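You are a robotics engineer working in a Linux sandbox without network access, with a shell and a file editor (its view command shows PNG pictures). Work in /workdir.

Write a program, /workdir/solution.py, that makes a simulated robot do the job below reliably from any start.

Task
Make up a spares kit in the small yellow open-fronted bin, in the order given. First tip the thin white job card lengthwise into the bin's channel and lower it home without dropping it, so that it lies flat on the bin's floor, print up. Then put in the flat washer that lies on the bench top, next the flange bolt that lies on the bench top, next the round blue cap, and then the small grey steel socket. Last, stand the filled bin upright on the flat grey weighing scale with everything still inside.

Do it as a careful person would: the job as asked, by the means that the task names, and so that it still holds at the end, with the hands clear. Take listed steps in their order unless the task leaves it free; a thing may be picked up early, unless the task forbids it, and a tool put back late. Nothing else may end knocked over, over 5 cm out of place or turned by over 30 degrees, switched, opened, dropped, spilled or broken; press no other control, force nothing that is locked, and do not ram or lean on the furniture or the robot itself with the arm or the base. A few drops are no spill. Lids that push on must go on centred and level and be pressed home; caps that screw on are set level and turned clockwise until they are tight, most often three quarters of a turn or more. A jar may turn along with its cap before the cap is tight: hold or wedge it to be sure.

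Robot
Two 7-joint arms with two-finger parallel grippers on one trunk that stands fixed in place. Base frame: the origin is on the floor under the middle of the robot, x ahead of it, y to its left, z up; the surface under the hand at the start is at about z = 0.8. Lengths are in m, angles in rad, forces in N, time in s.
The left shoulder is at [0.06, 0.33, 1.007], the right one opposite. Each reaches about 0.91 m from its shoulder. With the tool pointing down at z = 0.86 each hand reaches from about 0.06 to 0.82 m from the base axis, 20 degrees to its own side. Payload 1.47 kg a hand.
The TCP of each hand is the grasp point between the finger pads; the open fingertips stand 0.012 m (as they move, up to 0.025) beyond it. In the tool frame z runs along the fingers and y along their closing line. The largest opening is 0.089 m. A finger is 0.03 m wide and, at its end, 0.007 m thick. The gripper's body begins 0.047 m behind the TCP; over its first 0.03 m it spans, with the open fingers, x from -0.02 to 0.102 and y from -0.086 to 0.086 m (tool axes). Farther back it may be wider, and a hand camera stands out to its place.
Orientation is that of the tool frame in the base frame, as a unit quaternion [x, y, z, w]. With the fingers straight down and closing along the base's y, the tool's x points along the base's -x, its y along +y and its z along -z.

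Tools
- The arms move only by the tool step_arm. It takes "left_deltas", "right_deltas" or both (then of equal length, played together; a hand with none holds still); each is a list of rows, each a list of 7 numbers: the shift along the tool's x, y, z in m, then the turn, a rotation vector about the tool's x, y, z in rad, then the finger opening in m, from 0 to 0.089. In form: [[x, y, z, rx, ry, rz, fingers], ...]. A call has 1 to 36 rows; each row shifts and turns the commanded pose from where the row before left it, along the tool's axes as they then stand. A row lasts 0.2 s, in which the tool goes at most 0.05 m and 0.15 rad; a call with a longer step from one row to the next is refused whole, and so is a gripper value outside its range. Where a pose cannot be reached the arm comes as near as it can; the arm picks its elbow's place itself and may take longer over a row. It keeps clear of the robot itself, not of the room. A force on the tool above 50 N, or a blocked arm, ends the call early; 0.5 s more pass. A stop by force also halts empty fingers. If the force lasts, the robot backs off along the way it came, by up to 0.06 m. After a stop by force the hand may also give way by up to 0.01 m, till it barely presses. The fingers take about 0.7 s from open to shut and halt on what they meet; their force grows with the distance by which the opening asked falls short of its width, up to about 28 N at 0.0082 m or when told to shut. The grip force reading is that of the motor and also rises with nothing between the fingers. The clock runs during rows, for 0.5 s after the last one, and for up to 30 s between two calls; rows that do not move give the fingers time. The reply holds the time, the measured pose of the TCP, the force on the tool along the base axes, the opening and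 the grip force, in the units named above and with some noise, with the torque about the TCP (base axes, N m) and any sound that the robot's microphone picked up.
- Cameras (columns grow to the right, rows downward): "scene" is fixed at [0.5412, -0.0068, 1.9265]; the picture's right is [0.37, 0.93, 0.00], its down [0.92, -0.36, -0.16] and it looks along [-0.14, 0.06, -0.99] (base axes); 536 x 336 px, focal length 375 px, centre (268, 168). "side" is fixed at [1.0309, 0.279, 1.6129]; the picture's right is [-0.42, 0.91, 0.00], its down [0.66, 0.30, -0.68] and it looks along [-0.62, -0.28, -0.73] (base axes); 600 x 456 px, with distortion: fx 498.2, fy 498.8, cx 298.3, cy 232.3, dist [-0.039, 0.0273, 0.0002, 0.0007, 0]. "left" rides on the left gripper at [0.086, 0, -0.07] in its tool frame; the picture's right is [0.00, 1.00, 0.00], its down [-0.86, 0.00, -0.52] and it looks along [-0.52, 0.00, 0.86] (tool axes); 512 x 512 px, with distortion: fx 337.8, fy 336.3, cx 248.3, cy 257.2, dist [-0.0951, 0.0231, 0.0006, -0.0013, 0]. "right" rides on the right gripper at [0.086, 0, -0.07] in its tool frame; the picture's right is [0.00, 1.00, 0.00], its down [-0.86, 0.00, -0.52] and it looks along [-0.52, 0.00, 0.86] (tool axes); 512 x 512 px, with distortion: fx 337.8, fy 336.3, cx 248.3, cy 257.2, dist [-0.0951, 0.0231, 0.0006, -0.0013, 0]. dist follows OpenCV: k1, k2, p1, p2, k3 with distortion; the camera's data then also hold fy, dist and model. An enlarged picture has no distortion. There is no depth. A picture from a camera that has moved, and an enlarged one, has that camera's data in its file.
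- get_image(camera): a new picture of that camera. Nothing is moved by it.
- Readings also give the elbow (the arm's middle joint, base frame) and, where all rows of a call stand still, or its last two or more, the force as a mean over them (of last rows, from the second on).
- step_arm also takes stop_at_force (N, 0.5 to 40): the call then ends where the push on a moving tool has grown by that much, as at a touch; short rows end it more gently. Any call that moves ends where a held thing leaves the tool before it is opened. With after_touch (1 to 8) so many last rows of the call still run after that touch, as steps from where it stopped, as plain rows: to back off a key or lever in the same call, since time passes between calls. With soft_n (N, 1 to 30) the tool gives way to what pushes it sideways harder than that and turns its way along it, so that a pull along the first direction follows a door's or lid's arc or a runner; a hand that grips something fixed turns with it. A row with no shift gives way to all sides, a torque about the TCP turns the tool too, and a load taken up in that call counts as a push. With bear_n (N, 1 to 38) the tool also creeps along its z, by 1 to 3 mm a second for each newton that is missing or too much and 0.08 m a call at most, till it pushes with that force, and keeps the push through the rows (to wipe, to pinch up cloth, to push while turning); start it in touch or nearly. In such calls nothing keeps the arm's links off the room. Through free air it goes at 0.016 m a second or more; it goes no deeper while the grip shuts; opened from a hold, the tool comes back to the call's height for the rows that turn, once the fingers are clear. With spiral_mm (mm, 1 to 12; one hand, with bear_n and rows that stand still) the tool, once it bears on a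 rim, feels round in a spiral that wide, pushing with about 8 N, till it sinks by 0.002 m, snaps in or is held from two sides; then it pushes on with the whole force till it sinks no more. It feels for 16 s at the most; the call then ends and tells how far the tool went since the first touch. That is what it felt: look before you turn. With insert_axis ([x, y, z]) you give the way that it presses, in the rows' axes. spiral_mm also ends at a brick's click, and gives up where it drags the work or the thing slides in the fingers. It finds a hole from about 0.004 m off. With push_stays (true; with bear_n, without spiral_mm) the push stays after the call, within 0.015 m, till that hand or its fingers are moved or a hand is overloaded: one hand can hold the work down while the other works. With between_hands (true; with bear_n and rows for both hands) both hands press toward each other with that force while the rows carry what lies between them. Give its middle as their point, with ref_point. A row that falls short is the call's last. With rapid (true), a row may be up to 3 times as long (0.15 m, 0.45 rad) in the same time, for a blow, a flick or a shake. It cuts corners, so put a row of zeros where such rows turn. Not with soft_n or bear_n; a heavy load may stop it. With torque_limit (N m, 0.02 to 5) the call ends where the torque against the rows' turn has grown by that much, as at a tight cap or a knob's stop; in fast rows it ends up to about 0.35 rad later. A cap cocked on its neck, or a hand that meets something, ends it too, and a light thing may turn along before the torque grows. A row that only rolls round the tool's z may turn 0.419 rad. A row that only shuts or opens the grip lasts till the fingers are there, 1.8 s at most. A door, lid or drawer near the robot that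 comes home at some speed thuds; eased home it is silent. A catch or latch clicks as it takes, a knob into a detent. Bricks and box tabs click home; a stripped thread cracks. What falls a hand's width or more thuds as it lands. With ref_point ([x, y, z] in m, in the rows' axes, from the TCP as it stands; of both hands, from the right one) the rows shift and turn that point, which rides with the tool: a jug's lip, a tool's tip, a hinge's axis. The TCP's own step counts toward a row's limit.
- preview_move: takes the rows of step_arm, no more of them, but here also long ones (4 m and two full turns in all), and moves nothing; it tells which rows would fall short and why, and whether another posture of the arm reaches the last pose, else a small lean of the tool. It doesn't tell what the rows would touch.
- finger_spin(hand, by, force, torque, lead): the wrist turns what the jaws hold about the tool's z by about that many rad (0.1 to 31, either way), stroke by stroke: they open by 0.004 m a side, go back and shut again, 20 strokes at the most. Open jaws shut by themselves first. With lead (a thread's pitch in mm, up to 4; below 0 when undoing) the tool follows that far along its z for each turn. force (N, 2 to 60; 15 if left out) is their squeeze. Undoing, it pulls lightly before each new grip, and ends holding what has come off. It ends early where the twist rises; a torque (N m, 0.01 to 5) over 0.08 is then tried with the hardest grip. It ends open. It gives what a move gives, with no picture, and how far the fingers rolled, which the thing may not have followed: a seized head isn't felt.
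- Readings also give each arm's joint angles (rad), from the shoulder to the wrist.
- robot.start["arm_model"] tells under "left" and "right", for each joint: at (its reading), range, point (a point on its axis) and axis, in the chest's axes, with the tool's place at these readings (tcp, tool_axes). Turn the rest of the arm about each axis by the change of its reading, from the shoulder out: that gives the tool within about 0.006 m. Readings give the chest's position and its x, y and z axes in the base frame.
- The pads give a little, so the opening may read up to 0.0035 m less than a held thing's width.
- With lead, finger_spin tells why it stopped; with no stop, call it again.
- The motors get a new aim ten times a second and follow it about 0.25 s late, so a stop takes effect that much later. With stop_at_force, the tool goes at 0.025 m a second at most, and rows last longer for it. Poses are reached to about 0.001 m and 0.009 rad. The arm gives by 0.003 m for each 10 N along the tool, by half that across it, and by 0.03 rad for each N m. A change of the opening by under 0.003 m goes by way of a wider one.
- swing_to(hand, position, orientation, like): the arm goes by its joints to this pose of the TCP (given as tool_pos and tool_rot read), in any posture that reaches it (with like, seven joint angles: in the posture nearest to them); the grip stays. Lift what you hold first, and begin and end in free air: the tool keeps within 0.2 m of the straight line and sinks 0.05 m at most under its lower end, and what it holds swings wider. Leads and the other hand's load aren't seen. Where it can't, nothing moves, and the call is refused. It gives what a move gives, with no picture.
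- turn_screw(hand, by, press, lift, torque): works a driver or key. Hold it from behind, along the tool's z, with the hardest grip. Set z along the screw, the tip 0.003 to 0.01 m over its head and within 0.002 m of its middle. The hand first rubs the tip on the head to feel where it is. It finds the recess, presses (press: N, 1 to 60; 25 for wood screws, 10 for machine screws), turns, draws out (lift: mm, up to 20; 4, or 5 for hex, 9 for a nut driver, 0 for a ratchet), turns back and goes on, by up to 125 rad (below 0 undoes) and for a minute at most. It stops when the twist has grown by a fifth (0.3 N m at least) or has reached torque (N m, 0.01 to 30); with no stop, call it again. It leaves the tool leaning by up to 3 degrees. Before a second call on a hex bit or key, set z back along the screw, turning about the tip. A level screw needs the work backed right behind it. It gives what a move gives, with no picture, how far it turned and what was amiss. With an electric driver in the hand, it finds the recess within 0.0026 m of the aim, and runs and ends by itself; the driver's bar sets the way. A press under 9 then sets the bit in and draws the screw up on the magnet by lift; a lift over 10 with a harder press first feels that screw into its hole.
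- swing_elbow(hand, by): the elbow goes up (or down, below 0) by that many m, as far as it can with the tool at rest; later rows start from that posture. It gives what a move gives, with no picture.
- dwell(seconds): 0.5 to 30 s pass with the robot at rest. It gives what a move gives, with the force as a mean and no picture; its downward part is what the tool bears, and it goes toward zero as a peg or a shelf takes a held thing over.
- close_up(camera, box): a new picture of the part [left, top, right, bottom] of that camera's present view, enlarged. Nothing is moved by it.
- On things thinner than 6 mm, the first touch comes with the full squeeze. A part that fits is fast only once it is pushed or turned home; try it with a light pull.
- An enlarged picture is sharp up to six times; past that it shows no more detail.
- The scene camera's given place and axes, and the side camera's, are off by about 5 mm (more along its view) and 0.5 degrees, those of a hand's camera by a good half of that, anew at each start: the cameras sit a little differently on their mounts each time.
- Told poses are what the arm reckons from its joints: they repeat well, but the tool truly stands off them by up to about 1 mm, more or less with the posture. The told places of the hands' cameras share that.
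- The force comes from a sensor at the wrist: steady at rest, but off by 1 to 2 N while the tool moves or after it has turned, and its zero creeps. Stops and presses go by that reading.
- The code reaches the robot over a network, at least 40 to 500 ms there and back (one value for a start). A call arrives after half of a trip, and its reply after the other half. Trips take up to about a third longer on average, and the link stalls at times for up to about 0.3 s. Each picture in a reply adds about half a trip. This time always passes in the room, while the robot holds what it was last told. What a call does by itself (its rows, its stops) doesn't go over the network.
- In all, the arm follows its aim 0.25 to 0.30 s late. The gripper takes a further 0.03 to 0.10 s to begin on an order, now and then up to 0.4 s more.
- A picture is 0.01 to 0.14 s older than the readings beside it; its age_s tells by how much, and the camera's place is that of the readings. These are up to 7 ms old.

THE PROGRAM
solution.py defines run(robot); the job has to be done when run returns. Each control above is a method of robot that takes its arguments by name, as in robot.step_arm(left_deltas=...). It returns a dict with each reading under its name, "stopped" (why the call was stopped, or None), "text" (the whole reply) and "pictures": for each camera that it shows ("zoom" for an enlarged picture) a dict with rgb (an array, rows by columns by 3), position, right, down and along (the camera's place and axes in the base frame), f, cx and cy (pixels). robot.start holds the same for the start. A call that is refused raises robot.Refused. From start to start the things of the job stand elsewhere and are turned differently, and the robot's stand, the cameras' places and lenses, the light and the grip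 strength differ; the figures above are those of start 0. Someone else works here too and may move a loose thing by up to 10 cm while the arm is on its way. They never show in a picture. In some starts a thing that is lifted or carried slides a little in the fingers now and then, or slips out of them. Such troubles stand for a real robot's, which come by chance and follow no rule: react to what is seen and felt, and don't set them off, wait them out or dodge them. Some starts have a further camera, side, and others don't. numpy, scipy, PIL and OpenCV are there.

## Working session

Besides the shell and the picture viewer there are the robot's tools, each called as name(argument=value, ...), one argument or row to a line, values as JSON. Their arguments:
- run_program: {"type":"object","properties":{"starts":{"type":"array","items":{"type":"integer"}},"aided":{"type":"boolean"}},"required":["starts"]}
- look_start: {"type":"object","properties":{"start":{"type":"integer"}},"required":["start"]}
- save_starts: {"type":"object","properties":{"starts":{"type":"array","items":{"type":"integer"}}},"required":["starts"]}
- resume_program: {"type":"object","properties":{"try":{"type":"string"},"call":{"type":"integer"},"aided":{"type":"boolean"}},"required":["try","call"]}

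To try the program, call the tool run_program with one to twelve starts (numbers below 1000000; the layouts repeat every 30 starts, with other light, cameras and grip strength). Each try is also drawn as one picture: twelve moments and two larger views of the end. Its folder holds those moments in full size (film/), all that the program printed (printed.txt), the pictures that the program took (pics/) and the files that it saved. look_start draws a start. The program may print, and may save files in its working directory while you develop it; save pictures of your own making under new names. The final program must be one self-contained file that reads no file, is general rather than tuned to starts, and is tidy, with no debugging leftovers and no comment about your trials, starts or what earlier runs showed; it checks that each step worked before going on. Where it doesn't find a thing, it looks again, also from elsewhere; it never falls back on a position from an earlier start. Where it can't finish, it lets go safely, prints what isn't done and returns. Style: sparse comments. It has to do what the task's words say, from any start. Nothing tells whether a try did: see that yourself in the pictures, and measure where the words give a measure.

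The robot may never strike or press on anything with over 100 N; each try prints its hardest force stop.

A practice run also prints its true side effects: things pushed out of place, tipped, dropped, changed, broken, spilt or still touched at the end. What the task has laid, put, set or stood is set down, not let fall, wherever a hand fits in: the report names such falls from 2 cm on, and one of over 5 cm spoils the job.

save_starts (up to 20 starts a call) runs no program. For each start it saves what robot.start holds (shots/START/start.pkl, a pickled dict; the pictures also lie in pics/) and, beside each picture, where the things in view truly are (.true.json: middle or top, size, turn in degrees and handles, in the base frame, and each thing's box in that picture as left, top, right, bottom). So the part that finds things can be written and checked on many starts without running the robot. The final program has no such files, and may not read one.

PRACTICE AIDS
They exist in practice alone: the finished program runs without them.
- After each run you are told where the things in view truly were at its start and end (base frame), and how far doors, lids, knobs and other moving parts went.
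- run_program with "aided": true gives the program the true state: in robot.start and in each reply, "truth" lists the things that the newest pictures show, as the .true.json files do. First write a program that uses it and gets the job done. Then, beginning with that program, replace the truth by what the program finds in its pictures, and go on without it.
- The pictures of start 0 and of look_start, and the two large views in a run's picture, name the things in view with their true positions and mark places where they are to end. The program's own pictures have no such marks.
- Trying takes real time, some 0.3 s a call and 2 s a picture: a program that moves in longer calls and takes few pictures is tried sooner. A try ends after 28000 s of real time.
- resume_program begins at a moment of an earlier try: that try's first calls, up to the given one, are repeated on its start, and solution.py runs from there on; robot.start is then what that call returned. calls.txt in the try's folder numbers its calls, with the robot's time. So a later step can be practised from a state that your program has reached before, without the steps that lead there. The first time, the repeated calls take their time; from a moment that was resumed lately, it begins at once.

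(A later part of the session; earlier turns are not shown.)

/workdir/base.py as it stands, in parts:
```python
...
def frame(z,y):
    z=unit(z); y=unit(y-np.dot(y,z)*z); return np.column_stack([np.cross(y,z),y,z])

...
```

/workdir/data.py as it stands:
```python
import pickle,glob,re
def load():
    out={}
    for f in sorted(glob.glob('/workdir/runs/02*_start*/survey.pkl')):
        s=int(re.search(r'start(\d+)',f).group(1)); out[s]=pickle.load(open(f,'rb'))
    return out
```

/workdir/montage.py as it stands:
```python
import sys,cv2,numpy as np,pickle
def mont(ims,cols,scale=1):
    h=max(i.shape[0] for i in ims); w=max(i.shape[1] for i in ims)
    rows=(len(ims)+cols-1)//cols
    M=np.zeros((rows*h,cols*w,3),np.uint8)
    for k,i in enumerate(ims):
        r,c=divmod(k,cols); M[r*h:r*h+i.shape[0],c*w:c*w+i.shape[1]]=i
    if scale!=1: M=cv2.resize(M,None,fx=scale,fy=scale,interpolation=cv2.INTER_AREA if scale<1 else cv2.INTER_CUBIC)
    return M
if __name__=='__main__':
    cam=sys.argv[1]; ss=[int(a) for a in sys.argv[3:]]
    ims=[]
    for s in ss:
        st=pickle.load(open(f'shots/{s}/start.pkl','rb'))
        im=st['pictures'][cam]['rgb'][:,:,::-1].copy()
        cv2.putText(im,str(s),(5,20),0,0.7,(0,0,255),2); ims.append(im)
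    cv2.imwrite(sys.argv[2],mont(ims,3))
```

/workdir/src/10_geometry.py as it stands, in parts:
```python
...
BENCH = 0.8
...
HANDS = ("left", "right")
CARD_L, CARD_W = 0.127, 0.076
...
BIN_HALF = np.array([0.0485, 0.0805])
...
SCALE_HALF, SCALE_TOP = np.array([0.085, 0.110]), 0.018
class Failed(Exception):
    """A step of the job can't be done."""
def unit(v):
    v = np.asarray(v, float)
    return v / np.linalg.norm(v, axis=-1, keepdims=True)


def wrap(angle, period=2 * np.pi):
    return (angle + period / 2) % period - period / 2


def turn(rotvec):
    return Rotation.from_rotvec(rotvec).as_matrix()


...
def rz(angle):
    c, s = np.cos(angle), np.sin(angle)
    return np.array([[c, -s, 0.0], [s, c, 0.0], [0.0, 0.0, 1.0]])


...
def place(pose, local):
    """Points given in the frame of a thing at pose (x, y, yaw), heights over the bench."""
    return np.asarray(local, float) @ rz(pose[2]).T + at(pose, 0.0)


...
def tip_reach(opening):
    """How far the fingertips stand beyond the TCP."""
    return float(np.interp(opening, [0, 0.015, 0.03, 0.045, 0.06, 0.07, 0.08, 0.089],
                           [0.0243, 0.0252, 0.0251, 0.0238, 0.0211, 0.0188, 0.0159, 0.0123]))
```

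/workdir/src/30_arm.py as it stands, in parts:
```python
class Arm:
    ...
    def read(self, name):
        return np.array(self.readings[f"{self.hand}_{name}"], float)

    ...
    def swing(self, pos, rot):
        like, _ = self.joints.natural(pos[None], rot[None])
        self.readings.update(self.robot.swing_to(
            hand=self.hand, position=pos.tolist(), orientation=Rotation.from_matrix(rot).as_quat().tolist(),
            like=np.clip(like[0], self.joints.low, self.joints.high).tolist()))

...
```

View /workdir/v/a.png

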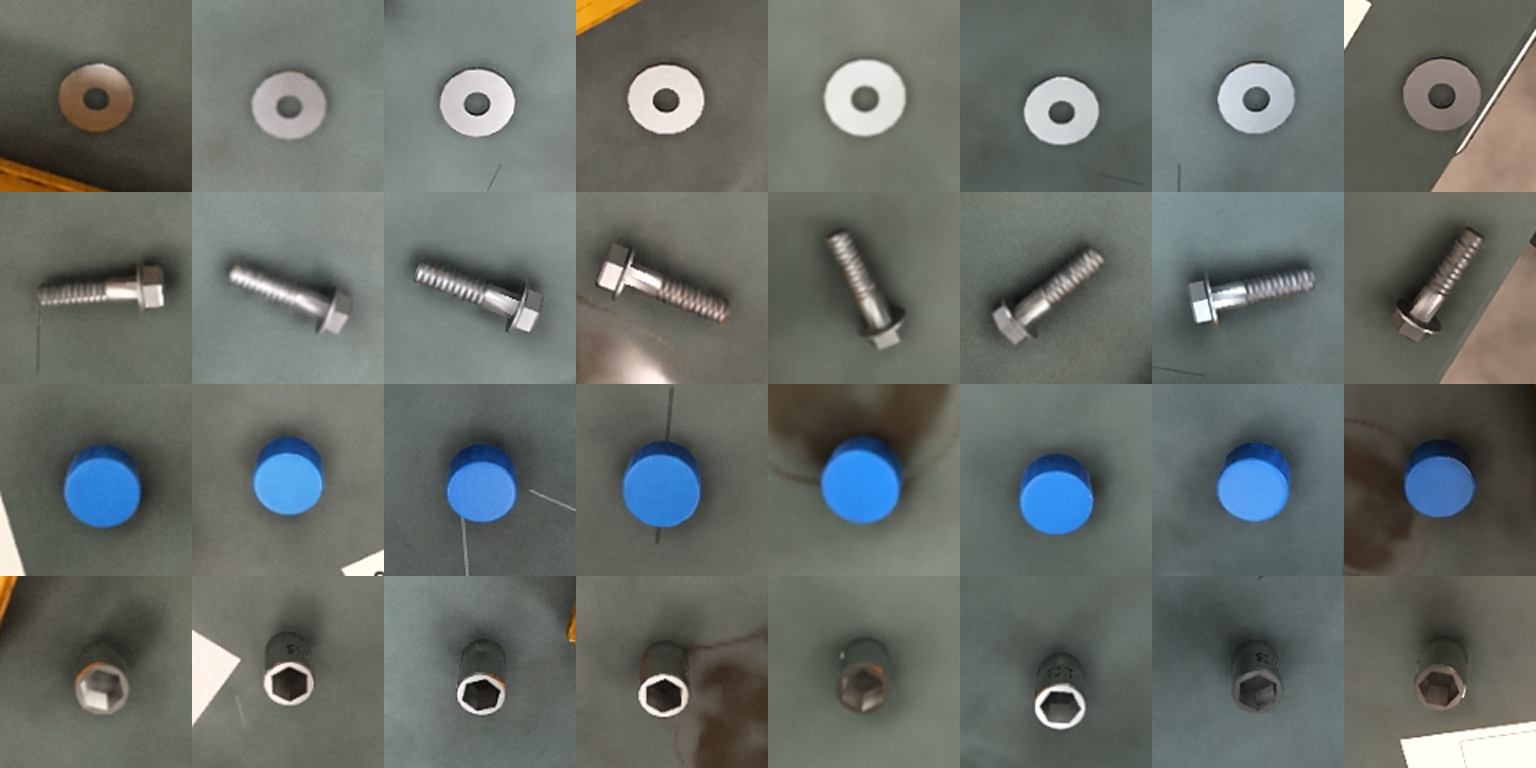

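View /workdir/v/b.png

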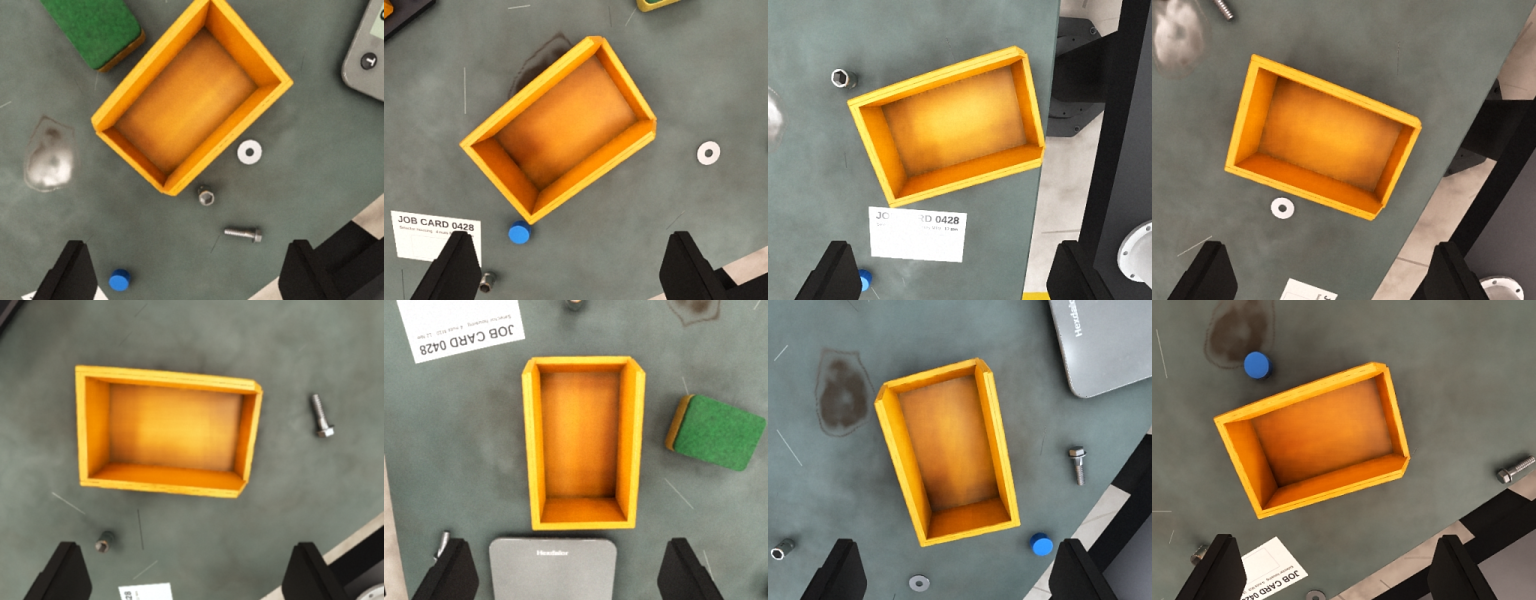

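```bash
cd /workdir; cat > src/40_view.py <<'EOF'


class Grid:
    """A patch of the bench as an array: rows along x, columns along y."""

    def __init__(self, low, high, cell):
        self.low, self.cell = np.array(low, float), cell
        self.shape = tuple(np.ceil((np.array(high) - self.low) / cell).astype(int))

    def xy(self, index):
        return self.low + self.cell * np.asarray(index, float)

    def index(self, xy):
        return (np.asarray(xy)[..., :2] - self.low) / self.cell

    def centres(self):
        return self.xy(np.moveaxis(np.indices(self.shape), 0, -1))

    def lookup(self, values, xy):
        i = np.clip(np.rint(self.index(xy)).astype(int), 0, np.array(self.shape) - 1)
        return values[i[..., 0], i[..., 1]]


def blur(image, sigma):
    return cv2.GaussianBlur(np.asarray(image, np.float32), (0, 0), sigma)


def disc(radius):
    return cv2.getStructuringElement(cv2.MORPH_ELLIPSE, (2 * radius + 1,) * 2)


def ramp(value, low, high):
    return np.clip((value - low) / (high - low), 0, 1).astype(np.float32)


class View:
    """An undistorted picture from a hand's camera."""
    SIZE = 600

    def __init__(self, picture, mount, tool, opening):
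        self.mount = mount
        self.origin = np.array(picture["position"], float)
        self.axes = Rotation.from_matrix(np.array([picture[k] for k in ("right", "down", "along")]).T).as_matrix()
        f, size = picture["f"], (self.SIZE,) * 2
        lens = np.array([[f, 0, picture["cx"]], [0, picture.get("fy", f), picture["cy"]], [0, 0, 1]])
        self.lens = np.array([[f, 0, self.SIZE / 2], [0, f, self.SIZE / 2], [0, 0, 1]])
        u, v = cv2.initUndistortRectifyMap(lens, np.array(picture.get("dist", [0.0] * 5), float), None,
                                           self.lens, size, cv2.CV_32FC1)
        rows, columns = picture["rgb"].shape[:2]
        rgb = cv2.remap(np.ascontiguousarray(picture["rgb"]), u, v, cv2.INTER_CUBIC, borderMode=cv2.BORDER_REPLICATE)
        self.log = np.log(rgb.astype(np.float32) + 12)
        valid = ((u > 1) & (u < columns - 2) & (v > 1) & (v < 0.9 * rows)).astype(np.uint8)
        for finger in finger_outlines(opening):
            cv2.fillConvexPoly(valid, cv2.convexHull(self.project(finger @ tool[1].T + tool[0]).astype(np.int32)), 0)
        self.valid = valid.astype(np.float32)

    def matrix(self):
        axes = self.axes @ turn(self.mount[3:])
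        return self.lens @ axes.T @ np.c_[np.eye(3), -self.position()]

    def position(self):
        return self.origin + self.axes @ self.mount[:3]

    def project(self, points):
        m = self.matrix()
        p = points @ m[:, :3].T + m[:, 3]
        return p[..., :2] / np.maximum(p[..., 2:], 1e-3)

    def on_plane(self, pixels, height):
        rays = np.insert(pixels, 2, 1.0, axis=-1) @ np.linalg.inv(self.matrix()[:, :3]).T
        eye = self.position()
        return eye + rays * (BENCH + height - eye[2]) / rays[..., 2:]

    def top(self, image, grid, height=0.0):
        """The image as it lies on the level plane at this height."""
        plane = [[0, grid.cell, grid.low[0]], [grid.cell, 0, grid.low[1]], [0, 0, BENCH + height], [0, 0, 1]]
        return cv2.warpPerspective(image, self.matrix() @ plane, grid.shape[::-1],
                                   flags=cv2.INTER_LINEAR | cv2.WARP_INVERSE_MAP)


def finger_outlines(opening):
    """Generous corner points of both fingers in the tool frame."""
    tip = tip_reach(opening)
    section = [(-0.004, tip + 0.005), (0.012, tip + 0.005), (0.021, tip - 0.012), (0.052, -0.035), (-0.006, -0.035)]
    return [np.array([(x, side * (opening / 2 + y), z) for x in (-0.02, 0.02) for y, z in section]) for side in (-1, 1)]
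EOF
cat > lib.py <<'EOF'
import glob
exec(compile("".join(open(f).read() for f in sorted(glob.glob('/workdir/src/*.py'))),'solution','exec'))
from data import load
from montage import mont
def views_of(d,tag=None,mounts=None):
    return [View(v['pic'],mounts[v['hand']],v['pose'],v['opening']) for v in d['data'] if tag is None or v['tag']==tag]
def rgb(v): return np.clip(np.exp(v.log)-12,0,255).astype(np.uint8)[:,:,::-1].copy()
EOF
python3 - <<'EOF'
from lib import *
D=load(); d=D[33]; mounts={h:np.zeros(6) for h in HANDS}
V=views_of(d,'survey',mounts)
ims=[]
for v in V[:2]+V[6:7]:
    im=rgb(v); im[v.valid==0,2]=np.minimum(255,im[v.valid==0,2].astype(int)+90); ims.append(im)
for s in (33,35,51):
  V=views_of(D[s],'survey',mounts)
  v=V[8]; g=v.log.mean(2); hp=blur(g,1.0)-blur(g,8); ims.append(cv2.cvtColor(np.clip(128+hp*2500,0,255).astype(np.uint8),cv2.COLOR_GRAY2BGR))
cv2.imwrite('v/a.png',mont(ims,3,0.85))
EOF
```

```text
(no output)
```

View /workdir/v/a.png

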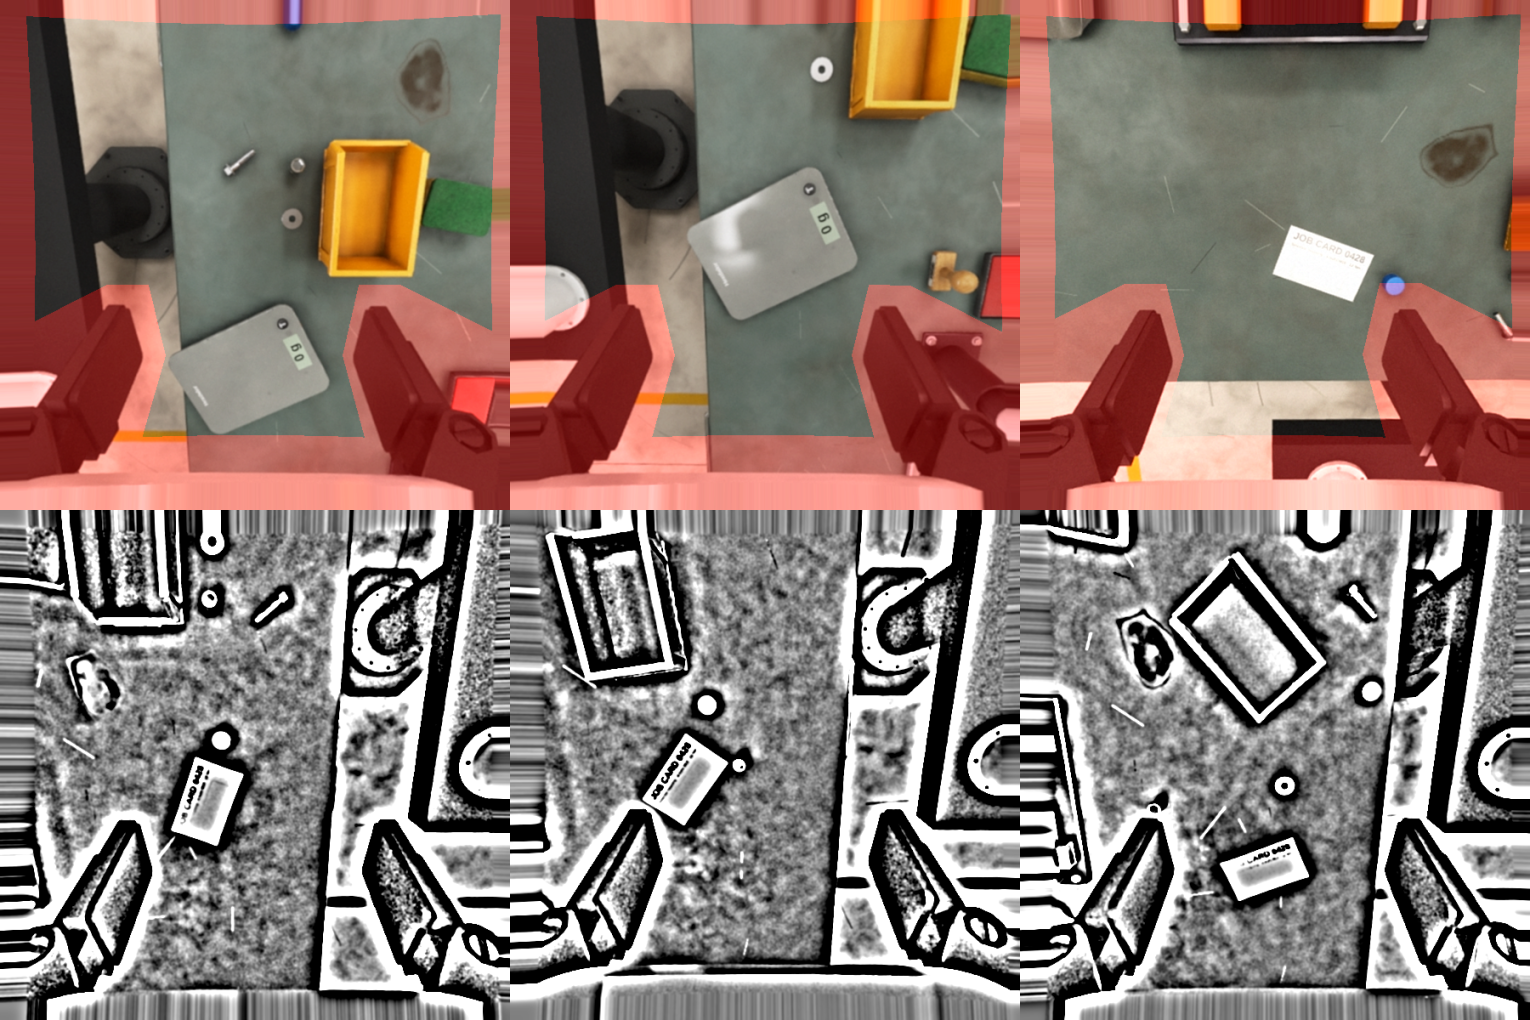

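```bash
cd /workdir; python3 - <<'EOF'
s=open('src/40_view.py').read()
s=s.replace('''        self.valid = valid.astype(np.float32)
''','''        self.valid = valid.astype(np.float32)
        self.tint = self.log - self.bench_colour()

    def bench_colour(self):
        """The commonest colour that is neither black nor strongly coloured."""
        colours = blur(self.log, 2)[::6, ::6][self.valid[::6, ::6] > 0]
        red, green, blue = colours.T
        dull = colours[(np.ptp(colours, axis=1) < 0.45) & (green > 3.9) & (green > red - 0.02) & (green < 5.25)]
        return np.median(dull if len(dull) > 100 else colours, axis=0)

    def foreign(self):
        """How unlike the bare bench each pixel is, from 0 to 1."""
        tint = blur(self.tint, 1)
        light = tint.mean(2)
        colour = np.linalg.norm(tint - light[..., None], axis=2)
        return np.max([ramp(colour, 0.12, 0.22), ramp(light, 0.25, 0.45), ramp(-light, 0.45, 0.75)], axis=0)
''')
s+='''

def calibrate(views, edge):
    """Correct the cameras' mounts until the bench's texture agrees between the pictures."""
    grid = Grid((edge + 0.01, -0.65), (edge + 0.55, 0.75), 0.00125)
    mounts = list({id(v.mount): v.mount for v in views}.values())
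    textures = []
    for view in views:
        bare = view.valid * (1 - cv2.dilate(cv2.morphologyEx(view.foreign(), cv2.MORPH_OPEN, disc(2)), disc(5)))
        light = view.tint.mean(2)
        detail = blur(light, 1.2) - blur(light * bare, 8) / (blur(bare, 8) + 1e-3)
        textures.append((np.clip(detail, -0.08, 0.08) * bare, bare))
    for reach in (14, 5):
        tops = [[v.top(image, grid) for image in pair] for v, pair in zip(views, textures)]
        links = []
        for a, b in itertools.combinations(range(len(views)), 2):
            cells = matching_patches(tops[a], tops[b], reach)
            if len(cells):
                pixels = [views[i].project(np.insert(grid.xy(c), 2, BENCH, axis=1)) for i, c in zip((a, b), cells)]
                links.append((views[a], views[b], *pixels))

        def gaps(values):
            for mount, part in zip(mounts, values.reshape(-1, 6)):
                mount[:] = part
            apart = [(a.on_plane(p, 0) - b.on_plane(q, 0))[:, :2].ravel() for a, b, p, q in links]
            return np.concatenate(apart + [0.03 * values])

        gaps(least_squares(gaps, np.concatenate(mounts), loss="cauchy", f_scale=0.0001 * reach, x_scale=0.01).x)


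def matching_patches(first, second, reach, half=24):
    """Cells of the first top view, and where the same texture lies in the second."""
    both = cv2.blur(first[1] * second[1], (2 * half + 1,) * 2)
    found, wide = [], half + reach
    for i, j in np.argwhere(both[wide:-wide:2 * half, wide:-wide:2 * half] > 0.8) * 2 * half + wide:
        score = cv2.matchTemplate(second[0][i - wide:i + wide + 1, j - wide:j + wide + 1],
                                  first[0][i - half:i + half + 1, j - half:j + half + 1], cv2.TM_CCOEFF_NORMED)
        peak = np.unravel_index(score.argmax(), score.shape)
        if score.max() > 0.45 and 0 < min(peak) and max(peak) < 2 * reach:
            found.append([(i, j), np.array([i, j]) + summit(score, peak) - reach])
    return np.array(found, float).transpose(1, 0, 2) if found else []


def summit(score, peak):
    """The place of a peak between the cells."""
    fine = np.array(peak, float)
    for axis, step in enumerate(np.eye(score.ndim, dtype=int)):
        if 0 < peak[axis] < score.shape[axis] - 1:
            before, middle, after = (score[tuple(peak + k * step)] for k in (-1, 0, 1))
            fine[axis] += 0.5 * (after - before) / (2 * middle - before - after + 1e-9)
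    return fine
'''
open('src/40_view.py','w').write(s)
EOF
cat > t1.py <<'EOF'
from lib import *
import time
np.set_printoptions(precision=1,suppress=True,linewidth=200)
D=load(); ims=[]
for s,d in D.items():
    mounts={h:np.zeros(6) for h in HANDS}
    V=views_of(d,'survey',mounts)
    edge=d['truth']['left bench drawer']['centre'][0]-0.204
    t=time.time(); calibrate(V,edge); 
    print(s,round(time.time()-t,1),*[np.r_[m[:3]*1000,m[3:]*1000] for m in mounts.values()])
    # cap centre error
    c=np.array(d['truth']['new breather cap']['centre']); errs=[]
    for v in views_of(d,None,mounts):
        g=Grid(c[:2]-0.04,c[:2]+0.04,0.0005)
        if v.top(v.valid,g,0.008).min()<1: continue
        m=v.top(v.tint[...,2]-v.tint[...,0],g,0.008)>0.5
        if m.sum()>1500: errs.append((g.centres()[m].mean(0)-c[:2])*1000)
    print('    ',np.array(errs).T)
    if s in (33,35,47):
        for v in (V[1],V[8]): ims.append(cv2.cvtColor((v.foreign()*255).astype(np.uint8),cv2.COLOR_GRAY2BGR))
cv2.imwrite('v/a.png',mont(ims,3,0.8))
EOF
python3 t1.py
```

```text
33 2.0 [ 0.7 -2.  -0.8 -0.9 -3.4  4.5] [ 3.3  1.9  1.7  3.1 -1.3 -8.2]
     [[-0.1 -1.   0.  -1.6]
 [-1.9 -1.8 -2.1 -1.4]]
35 1.7 [ 1.5  2.3 -4.2 -4.  -1.  -1.2] [-1.2 -2.7 -3.3 -0.6  2.   6. ]
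     [[-0.3  0.2 -0.1  1.1]
 [ 0.5 -0.1  0.2  1.2]]
43 1.6 [-0.1 -1.6  1.1 -3.2  1.1  2.8] [ 1.4 -0.   0.8  3.8 -0.6 -1.6]
     [[ 0.9  0.2 -0.1  0.4 -0.4  0.5  0.1  0. ]
 [-0.5 -0.1  0.6 -0.1 -0.4  0.2  0.1  0.8]]
44 2.0 [ 2.8 -1.8  2.6 -4.9  3.1 -3.3] [ 2.3  2.6  4.1  6.   3.4 -4.6]
     [[ 0.3 -0.9 -0.4 -0.8]
 [ 0.4  0.8  0.9  1.5]]
47 1.6 [ 1.2 -1.2  4.3 -2.5 -2.4 -0.2] [-1.3 -1.8  1.8 -2.9 -3.5  2.4]
     [[ 0.8  0.7  0.8 -0.4]
 [-0.3  0.3 -0.6  0. ]]Traceback (most recent call last):
  File "/workdir/t1.py", line 8, in <module>
    edge=d['truth']['left bench drawer']['centre'][0]-0.204
         ~~~~~~~~~~^^^^^^^^^^^^^^^^^^^^^
KeyError: 'left bench drawer'
```

View /workdir/v/a.png

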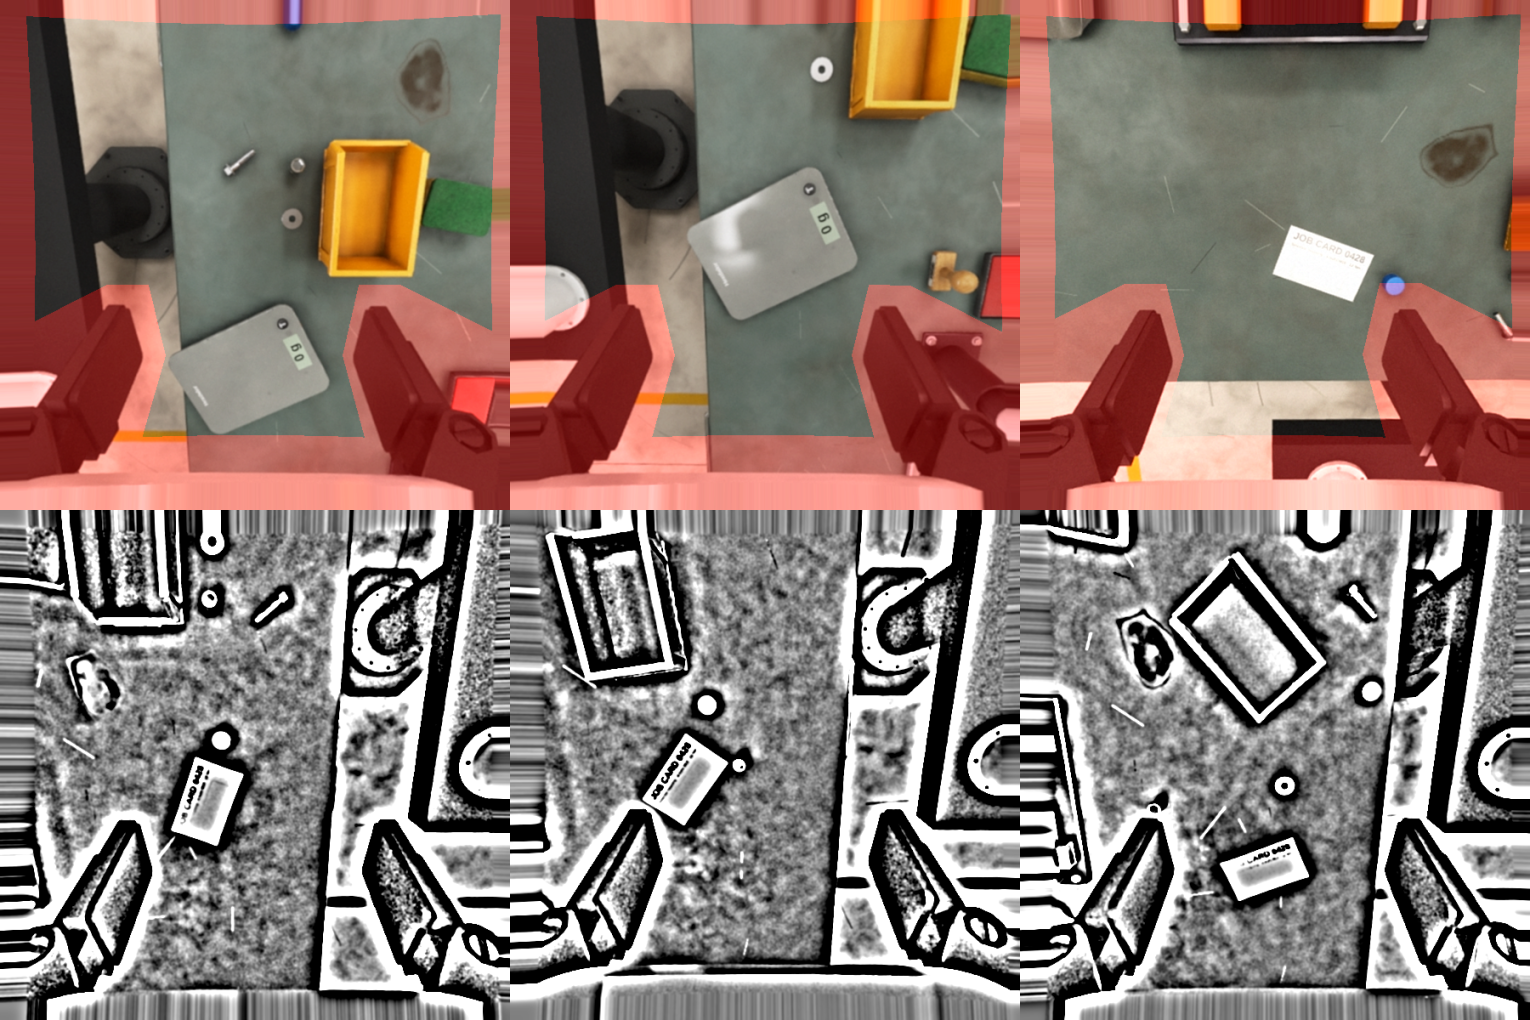

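```bash
cd /workdir; cut -c1-250 runs/017_start23/printed.txt | tail -14; cat > src/50_find.py <<'EOF'


def whiteness(view):
    return ramp(view.tint.min(2), 0.2, 0.45)


def yellowness(view):
    red, green, blue = np.moveaxis(view.tint, 2, 0)
    return ramp(red - blue, 0.35, 1.05) * ramp(red - green, 0.0, 0.15)


def blueness(view):
    return ramp(view.tint[..., 2] - view.tint[..., 0], 0.25, 0.65)


def mosaic(views, feature, grid, height):
    """The mean of a feature over all views of each cell."""
    total = sum(v.top(feature(v) * v.valid, grid, height) for v in views)
    return total / np.maximum(sum(v.top(v.valid, grid, height) for v in views), 0.5)


def edge_field(views, grid, height):
    """Edges on a level plane, as vectors of twice their angle, so that their sign doesn't count."""
    total, weight = np.zeros((*grid.shape, 2), np.float32), np.zeros(grid.shape, np.float32)
    for view in views:
        seen = cv2.erode(view.top(view.valid, grid, height), disc(2))
        if seen.any():
            top = view.top(blur(view.tint, 0.8), grid, height)
            gx, gy = (cv2.Sobel(top, cv2.CV_32F, 1 - i, i, scale=0.000125 / grid.cell) for i in (1, 0))
            field = np.stack([(gx * gx - gy * gy).mean(2), 2 * (gx * gy).mean(2)], 2)
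            total += field * (seen / ((gx * gx + gy * gy).mean(2) + 0.02 ** 2))[..., None]
            weight += seen
    return total / np.maximum(weight, 0.5)[..., None]


def box_distance(xy, half, corner=0.0):
    out = np.abs(xy) - np.array(half) + corner
    return np.linalg.norm(np.maximum(out, 0), axis=-1) + np.minimum(out.max(-1), 0) - corner


def stencil(shape, yaw, grid, reach):
    """The signed distance to a shape's outline, on cells around its middle."""
    steps = np.arange(-int(reach / grid.cell), int(reach / grid.cell) + 1) * grid.cell
    return shape(np.stack(np.meshgrid(steps, steps, indexing="ij"), -1) @ rz(yaw)[:2, :2])


def correlate(image, kernel):
    return cv2.filter2D(image, -1, kernel.astype(np.float32), borderType=cv2.BORDER_CONSTANT)


def area_score(image, distance, rim):
    inside, around = distance < 0, (distance > 0.001) & (distance < rim)
    return correlate(image, inside / inside.sum() - around / around.sum())


def edge_score(field, distance, grid):
    gx, gy = np.gradient(distance / grid.cell)
    line = np.exp(-(distance / grid.cell) ** 2)
    line /= line.sum()
    return correlate(field[..., 0], line * (gx * gx - gy * gy)) + correlate(field[..., 1], line * 2 * gx * gy)


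def best_match(score_at, yaws, grid, allowed=1.0):
    """The pose (x, y, yaw) with the highest score, and that score."""
    best = (None, -np.inf)
    for yaw in yaws:
        score = score_at(yaw)
        peak = np.unravel_index((score * allowed).argmax(), score.shape)
        if (score * allowed)[peak] > best[1]:
            best = np.r_[grid.xy(summit(score, peak)), yaw], float((score * allowed)[peak])
    return best


def fit_outline(views, feature, corners, values, reaches=(12, 6, 3), hold=0.0):
    """Move a convex shape until its outline lies where the feature falls off.

    Gives the shape's new values and the share of its visible outline that was found."""
    images = [blur(feature(v), 0.7) for v in views]
    first = values = np.array(values, float)
    share = 0.0
    for reach in reaches:
        marks, count = [], 0
        for view, image in zip(views, images):
            start, end, points, found = outline_marks(view, image, corners(values), reach)
            marks.append((view, start[found], end[found], points[found]))
            count += len(found)
        if sum(len(m[1]) for m in marks) < 12:
            return values, 0.0

        def gaps(trial):
            out, shape = [], corners(trial)
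            for view, start, end, points in marks:
                pixels = view.project(shape)
                along, off = unit(pixels[end] - pixels[start]), points - pixels[start]
                out.append(along[:, 0] * off[:, 1] - along[:, 1] * off[:, 0])
            return np.concatenate(out + [hold * (trial - first)])

        values = least_squares(gaps, values, loss="cauchy", f_scale=reach / 4, x_scale=0.01).x
        share = np.count_nonzero(np.abs(gaps(values)[:-len(values)]) < 1.5) / count
    return values, share


def outline_marks(view, image, corners, reach):
    pixels = view.project(corners)
    hull = cv2.convexHull(pixels.astype(np.float32), returnPoints=False).ravel()
    sides = []
    for a, b in zip(hull, np.roll(hull, -1)):
        count = int(min(np.linalg.norm(pixels[b] - pixels[a]) / 5, 150))
        sides += [(a, b, (i + 0.5) / count) for i in range(count)]
    start, end, part = np.array(sides).reshape(-1, 3).T
    start, end = start.astype(int), end.astype(int)
    outward = unit(pixels[end] - pixels[start])[:, ::-1] * [1, -1]
    points = pixels[start] + part[:, None] * (pixels[end] - pixels[start])
    steps = np.arange(-reach - 1.5, reach + 2, 0.5)
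    probes = (points[:, None] + steps[:, None] * outward[:, None]).T[::-1]
    seen = ndimage.map_coordinates(view.valid, probes, order=0).min(0, initial=1) > 0
    profile = ndimage.map_coordinates(image, probes[..., seen], order=1)
    fall = (profile[:-6] - profile[6:]) * (1 - 0.3 * np.abs(steps[3:-3, None]) / reach)
    weight = np.maximum(fall - 0.7 * fall.max(0), 0) * (np.abs(np.arange(len(fall))[:, None] - fall.argmax(0)) < 5)
    offset = steps[3:-3] @ weight / (weight.sum(0) + 1e-9)
    return start[seen], end[seen], points[seen] + offset[:, None] * outward[seen], fall.max(0) > 0.15


def find_edge(views):
    """The x of the bench's front edge."""
    grid = Grid((0.1, -0.35), (0.7, 0.6), 0.001)

    def bench_side(view):
        return np.maximum(view.foreign(), ramp(view.tint[..., 0] - view.tint[..., 1], 0.05, 0.12))

    share = np.median(mosaic([v for v in views if v.position()[0] > 0.4], bench_side, grid, 0.0), axis=1)
    fall = np.convolve(share, np.r_[-np.ones(20), 0, np.ones(20)] / 20, "same")
    fall[:21] = fall[-21:] = 0
    if fall.max() < 0.4:
        raise Failed("the bench's edge can't be seen")
    return float(grid.xy(fall.argmax())[0])


def rectangle(half, height=0.0):
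    return np.array([(x * half[0], y * half[1], height) for x, y in ((-1, -1), (1, -1), (1, 1), (-1, 1))])


CARD_CORNERS = rectangle((CARD_L / 2, CARD_W / 2))
BIN_CORNERS = np.array([(side * x, y, z) for side in (-1, 1) for x, y, z in (
    (0.0505, 0.0815, 0.076), (0.0505, -0.058, 0.076), (0.0505, -0.079, 0.039), (0.0485, -0.078, 0.0), (0.0485, 0.0805, 0.0))])


def paper(view):
    return view.tint[..., 2]


def find_card(views, grid, edge):
    image = mosaic(views, whiteness, grid, 0.0)
    image[:int(max(grid.index([edge + 0.003, 0])[0], 0))] = 0.25
    pose, score = best_match(
        lambda yaw: area_score(image, stencil(lambda p: box_distance(p, CARD_CORNERS[2, :2]), yaw, grid, 0.09), 0.012),
        np.radians(np.arange(-90, 90, 4)), grid)
    pose, share = fit_outline(views, paper, lambda p: place(p, CARD_CORNERS), pose, (6, 3))
    return pose, score, share


def find_bin(views, grid):
    image = mosaic(views, yellowness, grid, 0.05)
    pose, score = best_match(
        lambda yaw: area_score(image, stencil(lambda p: box_distance(p, BIN_HALF + 0.005), yaw, grid, 0.125), 0.02),
        np.radians(np.arange(0, 180, 6)), grid)
    fits = [fit_outline(views, yellowness, lambda p: place(p, BIN_CORNERS), pose + [0, 0, flip], (20, 12, 6, 3))
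            for flip in (0, np.pi)]
    pose, share = max(fits, key=lambda f: f[1])
    return pose, score, [f[1] for f in fits]


def find_scale(views, grid):
    field = edge_field(views, grid, SCALE_TOP)
    return best_match(
        lambda yaw: edge_score(field, stencil(lambda p: box_distance(p, SCALE_HALF - 0.001, 0.018), yaw, grid, 0.145), grid),
        np.radians(np.arange(0, 180, 2)), grid)
EOF
cat > t1.py <<'EOF'
from lib import *
import time,pickle
np.set_printoptions(precision=1,suppress=True,linewidth=200)
D=load(); ims=[]; C={}
def err(p,t,per=np.pi): return np.r_[(p[:2]-t['centre'][:2])*1000,np.degrees(wrap(p[2]-np.radians(t['yaw']),per))]
for s,d in D.items():
    mounts={h:np.zeros(6) for h in HANDS}; T=d['truth']
    V=views_of(d,'survey',mounts)
    e0=find_edge(V); calibrate(V,e0); edge=find_edge(V); C[s]=(mounts,edge)
    print(s,'edge',e0,edge,T.get('left bench drawer',{}).get('centre'))
    g=Grid((edge-0.06,-0.62),(edge+0.5,0.75),0.003)
    t=time.time()
    p,sc,sh=find_card(V,g,edge); print('  card',err(p,T['job card']),round(sc,2),round(sh,2),round(time.time()-t,1))
    p,sc,sh=find_bin(V,g); print('  bin',err(p,T['small bolt bin'],2*np.pi),round(sc,2),np.array(sh)*100,round(time.time()-t,1))
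    p,sc=find_scale(V,g); print('  scale',err(p,T['bench scale']),round(sc,2),round(time.time()-t,1))
    if s in (33,35,47):
        for v in (V[1],V[8]): ims.append(cv2.cvtColor((v.foreign()*255).astype(np.uint8),cv2.COLOR_GRAY2BGR))
cv2.imwrite('v/a.png',mont(ims,3,0.8)); pickle.dump(C,open('calib.pkl','wb'))
EOF
python3 t1.py
```

```text
back wall at 0.015148624538607016 moved 0.06476676761764538 [-2.3, -3.6, 10.5]
front lo wall at 0.017807398335256408 moved 0.05918731836545682 [1.5, 7.5, 24.3]
front hi wall at 0.07481045078491466 moved 0.011158898504377129 [-0.8, 0.9, -2.9]
stopped stopped in row 15 (left hand): the force on the tool changed by as much as was asked; the commanded pose now lies on the row's line, as far along as the tool got
0 -0.085 top 0.836
stopped stopped in row 14 (left hand): the force on the tool changed by as much as was asked; the commanded pose now lies on the row's line, as far along as the tool got
0.047 -0.085 top 0.841
stopped stopped in row 5 (left hand): the force on the tool changed by as much as was asked; the commanded pose now lies on the row's line, as far along as the tool got
0.047 -0.07 top 0.8751
stopped stopped in row 5 (left hand): the force on the tool changed by as much as was asked; the commanded pose now lies on the row's line, as far along as the tool got
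0.047 0 top 0.8751
 t 73.1 p [0.5469 0.0149 0.8723] q [-0.589  0.808  0.001  0.   ] F [0.1, -0.2, 0.0] T [0.09, -0.05, -0.02] w 0.004 gf 26.2
 t 74.9 p [0.5472 0.0152 0.92  ] q [-0.589  0.808  0.     0.   ] F [0.1, 0.1, -1.3] T [-0.03, -0.04, 0.0] w 0.004 gf 25.8
{'name': 'small bolt bin', 'centre': [0.502, 0.027, 0.885], 'size': [0.097, 0.161, 0.075], 'yaw': -18.0, 'tilt': 0, 'foot_top_z': [0.847, 0.923]}
33 edge 0.35 0.351 [0.544, 0.35, 0.675]
  card [-0.2 -2.2 -0.5] 0.94 1.0 0.4
  bin [-2.9 -2.3  0.4] 0.76 [42.8 46.5] 0.8
  scale [0.5 0.3 1. ] 0.8 2.0
35 edge 0.352 0.351 [0.544, 0.25, 0.675]
  card [ 0.1 -0.1  0.4] 0.92 1.0 0.4
  bin [-2.5  1.2 -0.5] 0.7 [53.7 43.1] 0.8
  scale [-1.5 -0.  -1. ] 0.81 1.9
43 edge 0.30200000000000005 0.30200000000000005 [0.494, 0.25, 0.675]
  card [ 0.3 -0.1 -0.2] 0.9 0.99 0.4
  bin [ 2.4 -1.1  0.2] 0.71 [45.3 51.5] 0.7
  scale [ 1.4  0.4 -1. ] 0.63 1.8
44 edge 0.30200000000000005 0.30200000000000005 [0.494, 0.25, 0.675]
  card [-0.3  0.3  0. ] 0.89 1.0 0.4
  bin [ 0.8 -1.   0.1] 0.81 [37.3 40.9] 0.8
  scale [0.2 0.3 1. ] 0.82 1.9
47 edge 0.30100000000000005 0.30100000000000005 [0.494, 0.3, 0.675]
  card [ 0.4 -0.1  0.3] 0.9 1.0 0.4
  bin [1.1 0.4 1. ] 0.69 [41.7 50.2] 0.8
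  scale [ 0.1 -0.  -1. ] 0.78 2.0
49 edge 0.30000000000000004 0.30200000000000005 None
  card [1.1 0.6 0.1] 0.91 0.98 0.4
  bin [-1.9 -2.4  0.7] 0.78 [41.  54.5] 0.9
  scale [ 0.3 -0.5  0. ] 0.81 2.1
51 edge 0.30000000000000004 0.30200000000000005 [0.494, 0.3, 0.675]
  card [-0.1 -1.5 -0.1] 0.93 1.0 0.4
  bin [-1.8 -0.7  0.1] 0.76 [51.5 42.9] 0.8
  scale [ 0.4 -0.2  0. ] 0.85 1.9
59 edge 0.30300000000000005 0.30200000000000005 [0.494, 0.35, 0.675]
  card [ 0.  -0.7  0.2] 0.94 1.0 0.4
  bin [ 2.9 -1.2  0.1] 0.74 [46.8 49.5] 0.8
  scale [-0.8  0.6  0. ] 0.83 2.0
```

View /workdir/v/a.png

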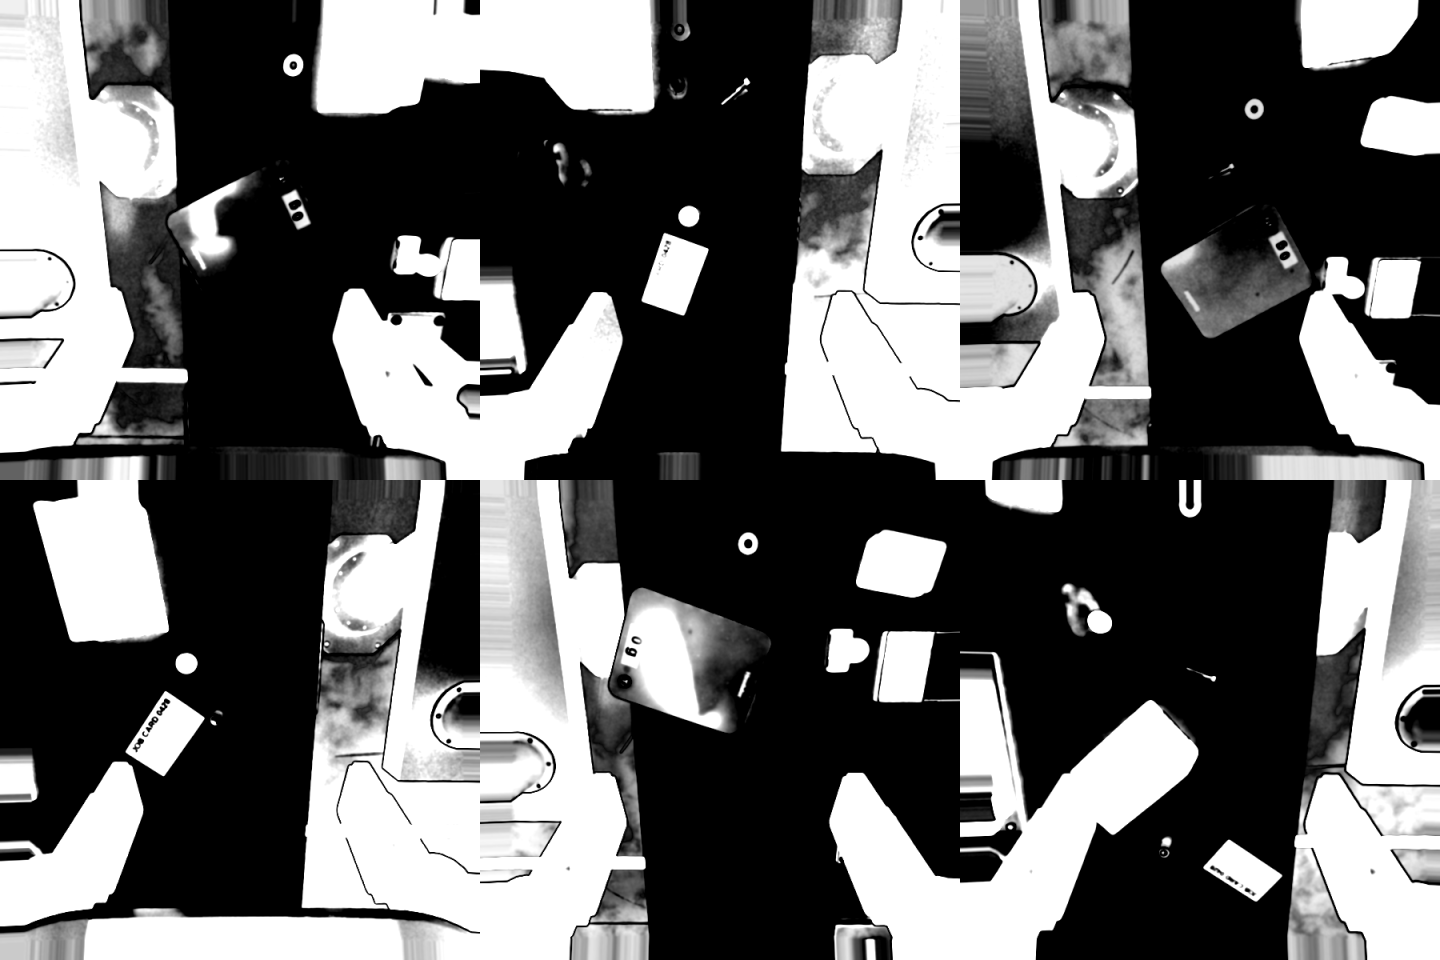

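```bash
cd /workdir; python3 - <<'EOF'
s=open('src/50_find.py').read()
s=s.replace('''    red, green, blue = np.moveaxis(view.tint, 2, 0)
    return ramp(red - blue, 0.35, 1.05) * ramp(red - green, 0.0, 0.15)
''','''    red, green, blue = np.moveaxis(np.exp(view.tint), 2, 0)
    return ramp((red - blue) / (red + 0.5), 0.1, 0.7)
''')
s=s.replace("    return view.tint[..., 2]\n","    return np.exp(view.tint[..., 2])\n")
open('src/50_find.py','w').write(s)
EOF
cat > t2.py <<'EOF'
from lib import *
import pickle
np.set_printoptions(precision=1,suppress=True,linewidth=200)
D=load(); C=pickle.load(open('calib.pkl','rb')); ims=[]
def shape(v):
    v=v[3:]
    return np.array([(side*x,y,z) for side in(-1,1) for x,y,z in ((v[0],v[1],v[2]),(v[0],v[3],v[2]),(v[4],v[5],v[6]),(v[7],v[8],0),(v[7],v[9],0))])
for s,d in D.items():
    V=views_of(d,None,C[s][0]); t=d['truth']['small bolt bin']; p=np.r_[t['centre'][:2],np.radians(t['yaw'])]
    v0=np.r_[0,0,p[2],0.0485,0.0805,0.075,-0.058,0.0485,-0.077,0.039,0.0465,-0.076,0.0785]
    v,sh=fit_outline(V,yellowness,lambda v:place(np.r_[p[:2]+rz(p[2])[:2,0]*v[0],v[2]],shape(v)),v0,(8,5,3),hold=300)
    print(s,v[0]*1000,v[3:]*1000,round(sh,2))
    if s in(33,44):
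      for w in V:
        px=w.project(place(np.r_[p[:2]+rz(p[2])[:2,0]*v[0],v[2]],shape(v))); c=px.mean(0).astype(int)
        if c.min()>130 and c.max()<420 and len(ims)<(4 if s==33 else 8):
            im=cv2.resize(rgb(w),None,fx=2,fy=2,interpolation=cv2.INTER_CUBIC)
            cv2.polylines(im,[cv2.convexHull(((px*2+0.5)*16).astype(np.int32))],True,(255,0,0),1,cv2.LINE_AA,4)
            ims.append(im[2*c[1]-200:2*c[1]+200,2*c[0]-200:2*c[0]+200])
    t=d['truth']['job card']; p=np.r_[t['centre'][:2],np.radians(t['yaw']),0.0635,0.038]
    v,sh=fit_outline(V,paper,lambda v:place(v[:3],rectangle(v[3:])),p,(5,3)); print('   card',v[3:]*2000,sh)
cv2.imwrite('v/a.png',mont(ims,4))
EOF
python3 t2.py
```

```text
33 1.0960664420335573 [ 53.1  86.3  74.5 -58.   48.7 -81.5  34.3  52.  -72.7  80.7] 0.89
   card [127.4  76.2] 1.0
35 0.24023705117814123 [ 53.2  84.4  74.1 -64.1  53.4 -76.1  37.5  51.5 -74.9  80.7] 0.93
   card [127.6  76.4] 0.9983221476510067
43 -0.3335094112805344 [ 53.2  85.1  73.3 -51.1  53.6 -83.   35.   50.9 -74.7  81. ] 0.92
   card [127.2  76.2] 0.9627906976744186
44 -0.2343691780158267 [ 52.8  84.8  73.5 -55.2  54.4 -84.   33.   51.1 -77.7  80.4] 0.94
   card [127.4  76.4] 1.0
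47 -0.14275849068584343 [ 53.3  84.7  73.8 -63.1  54.  -81.3  20.4  51.1 -76.4  81. ] 0.92
   card [127.7  76.6] 1.0
49 -0.8443506118142232 [ 53.5  85.4  75.  -61.1  53.4 -83.9  35.4  51.2 -75.1  79.7] 0.91
   card [127.8  76.3] 0.9987113402061856
51 -0.4663922780739228 [ 53.2  84.3  73.8 -63.4  47.9 -83.1  36.9  50.9 -82.6  80.6] 0.91
   card [127.6  76.4] 1.0
59 0.2952009927103459 [ 53.1  84.5  74.1 -62.6  50.2 -83.8  35.   51.4 -75.3  79. ] 0.95
   card [127.2  76.1] 1.0
```

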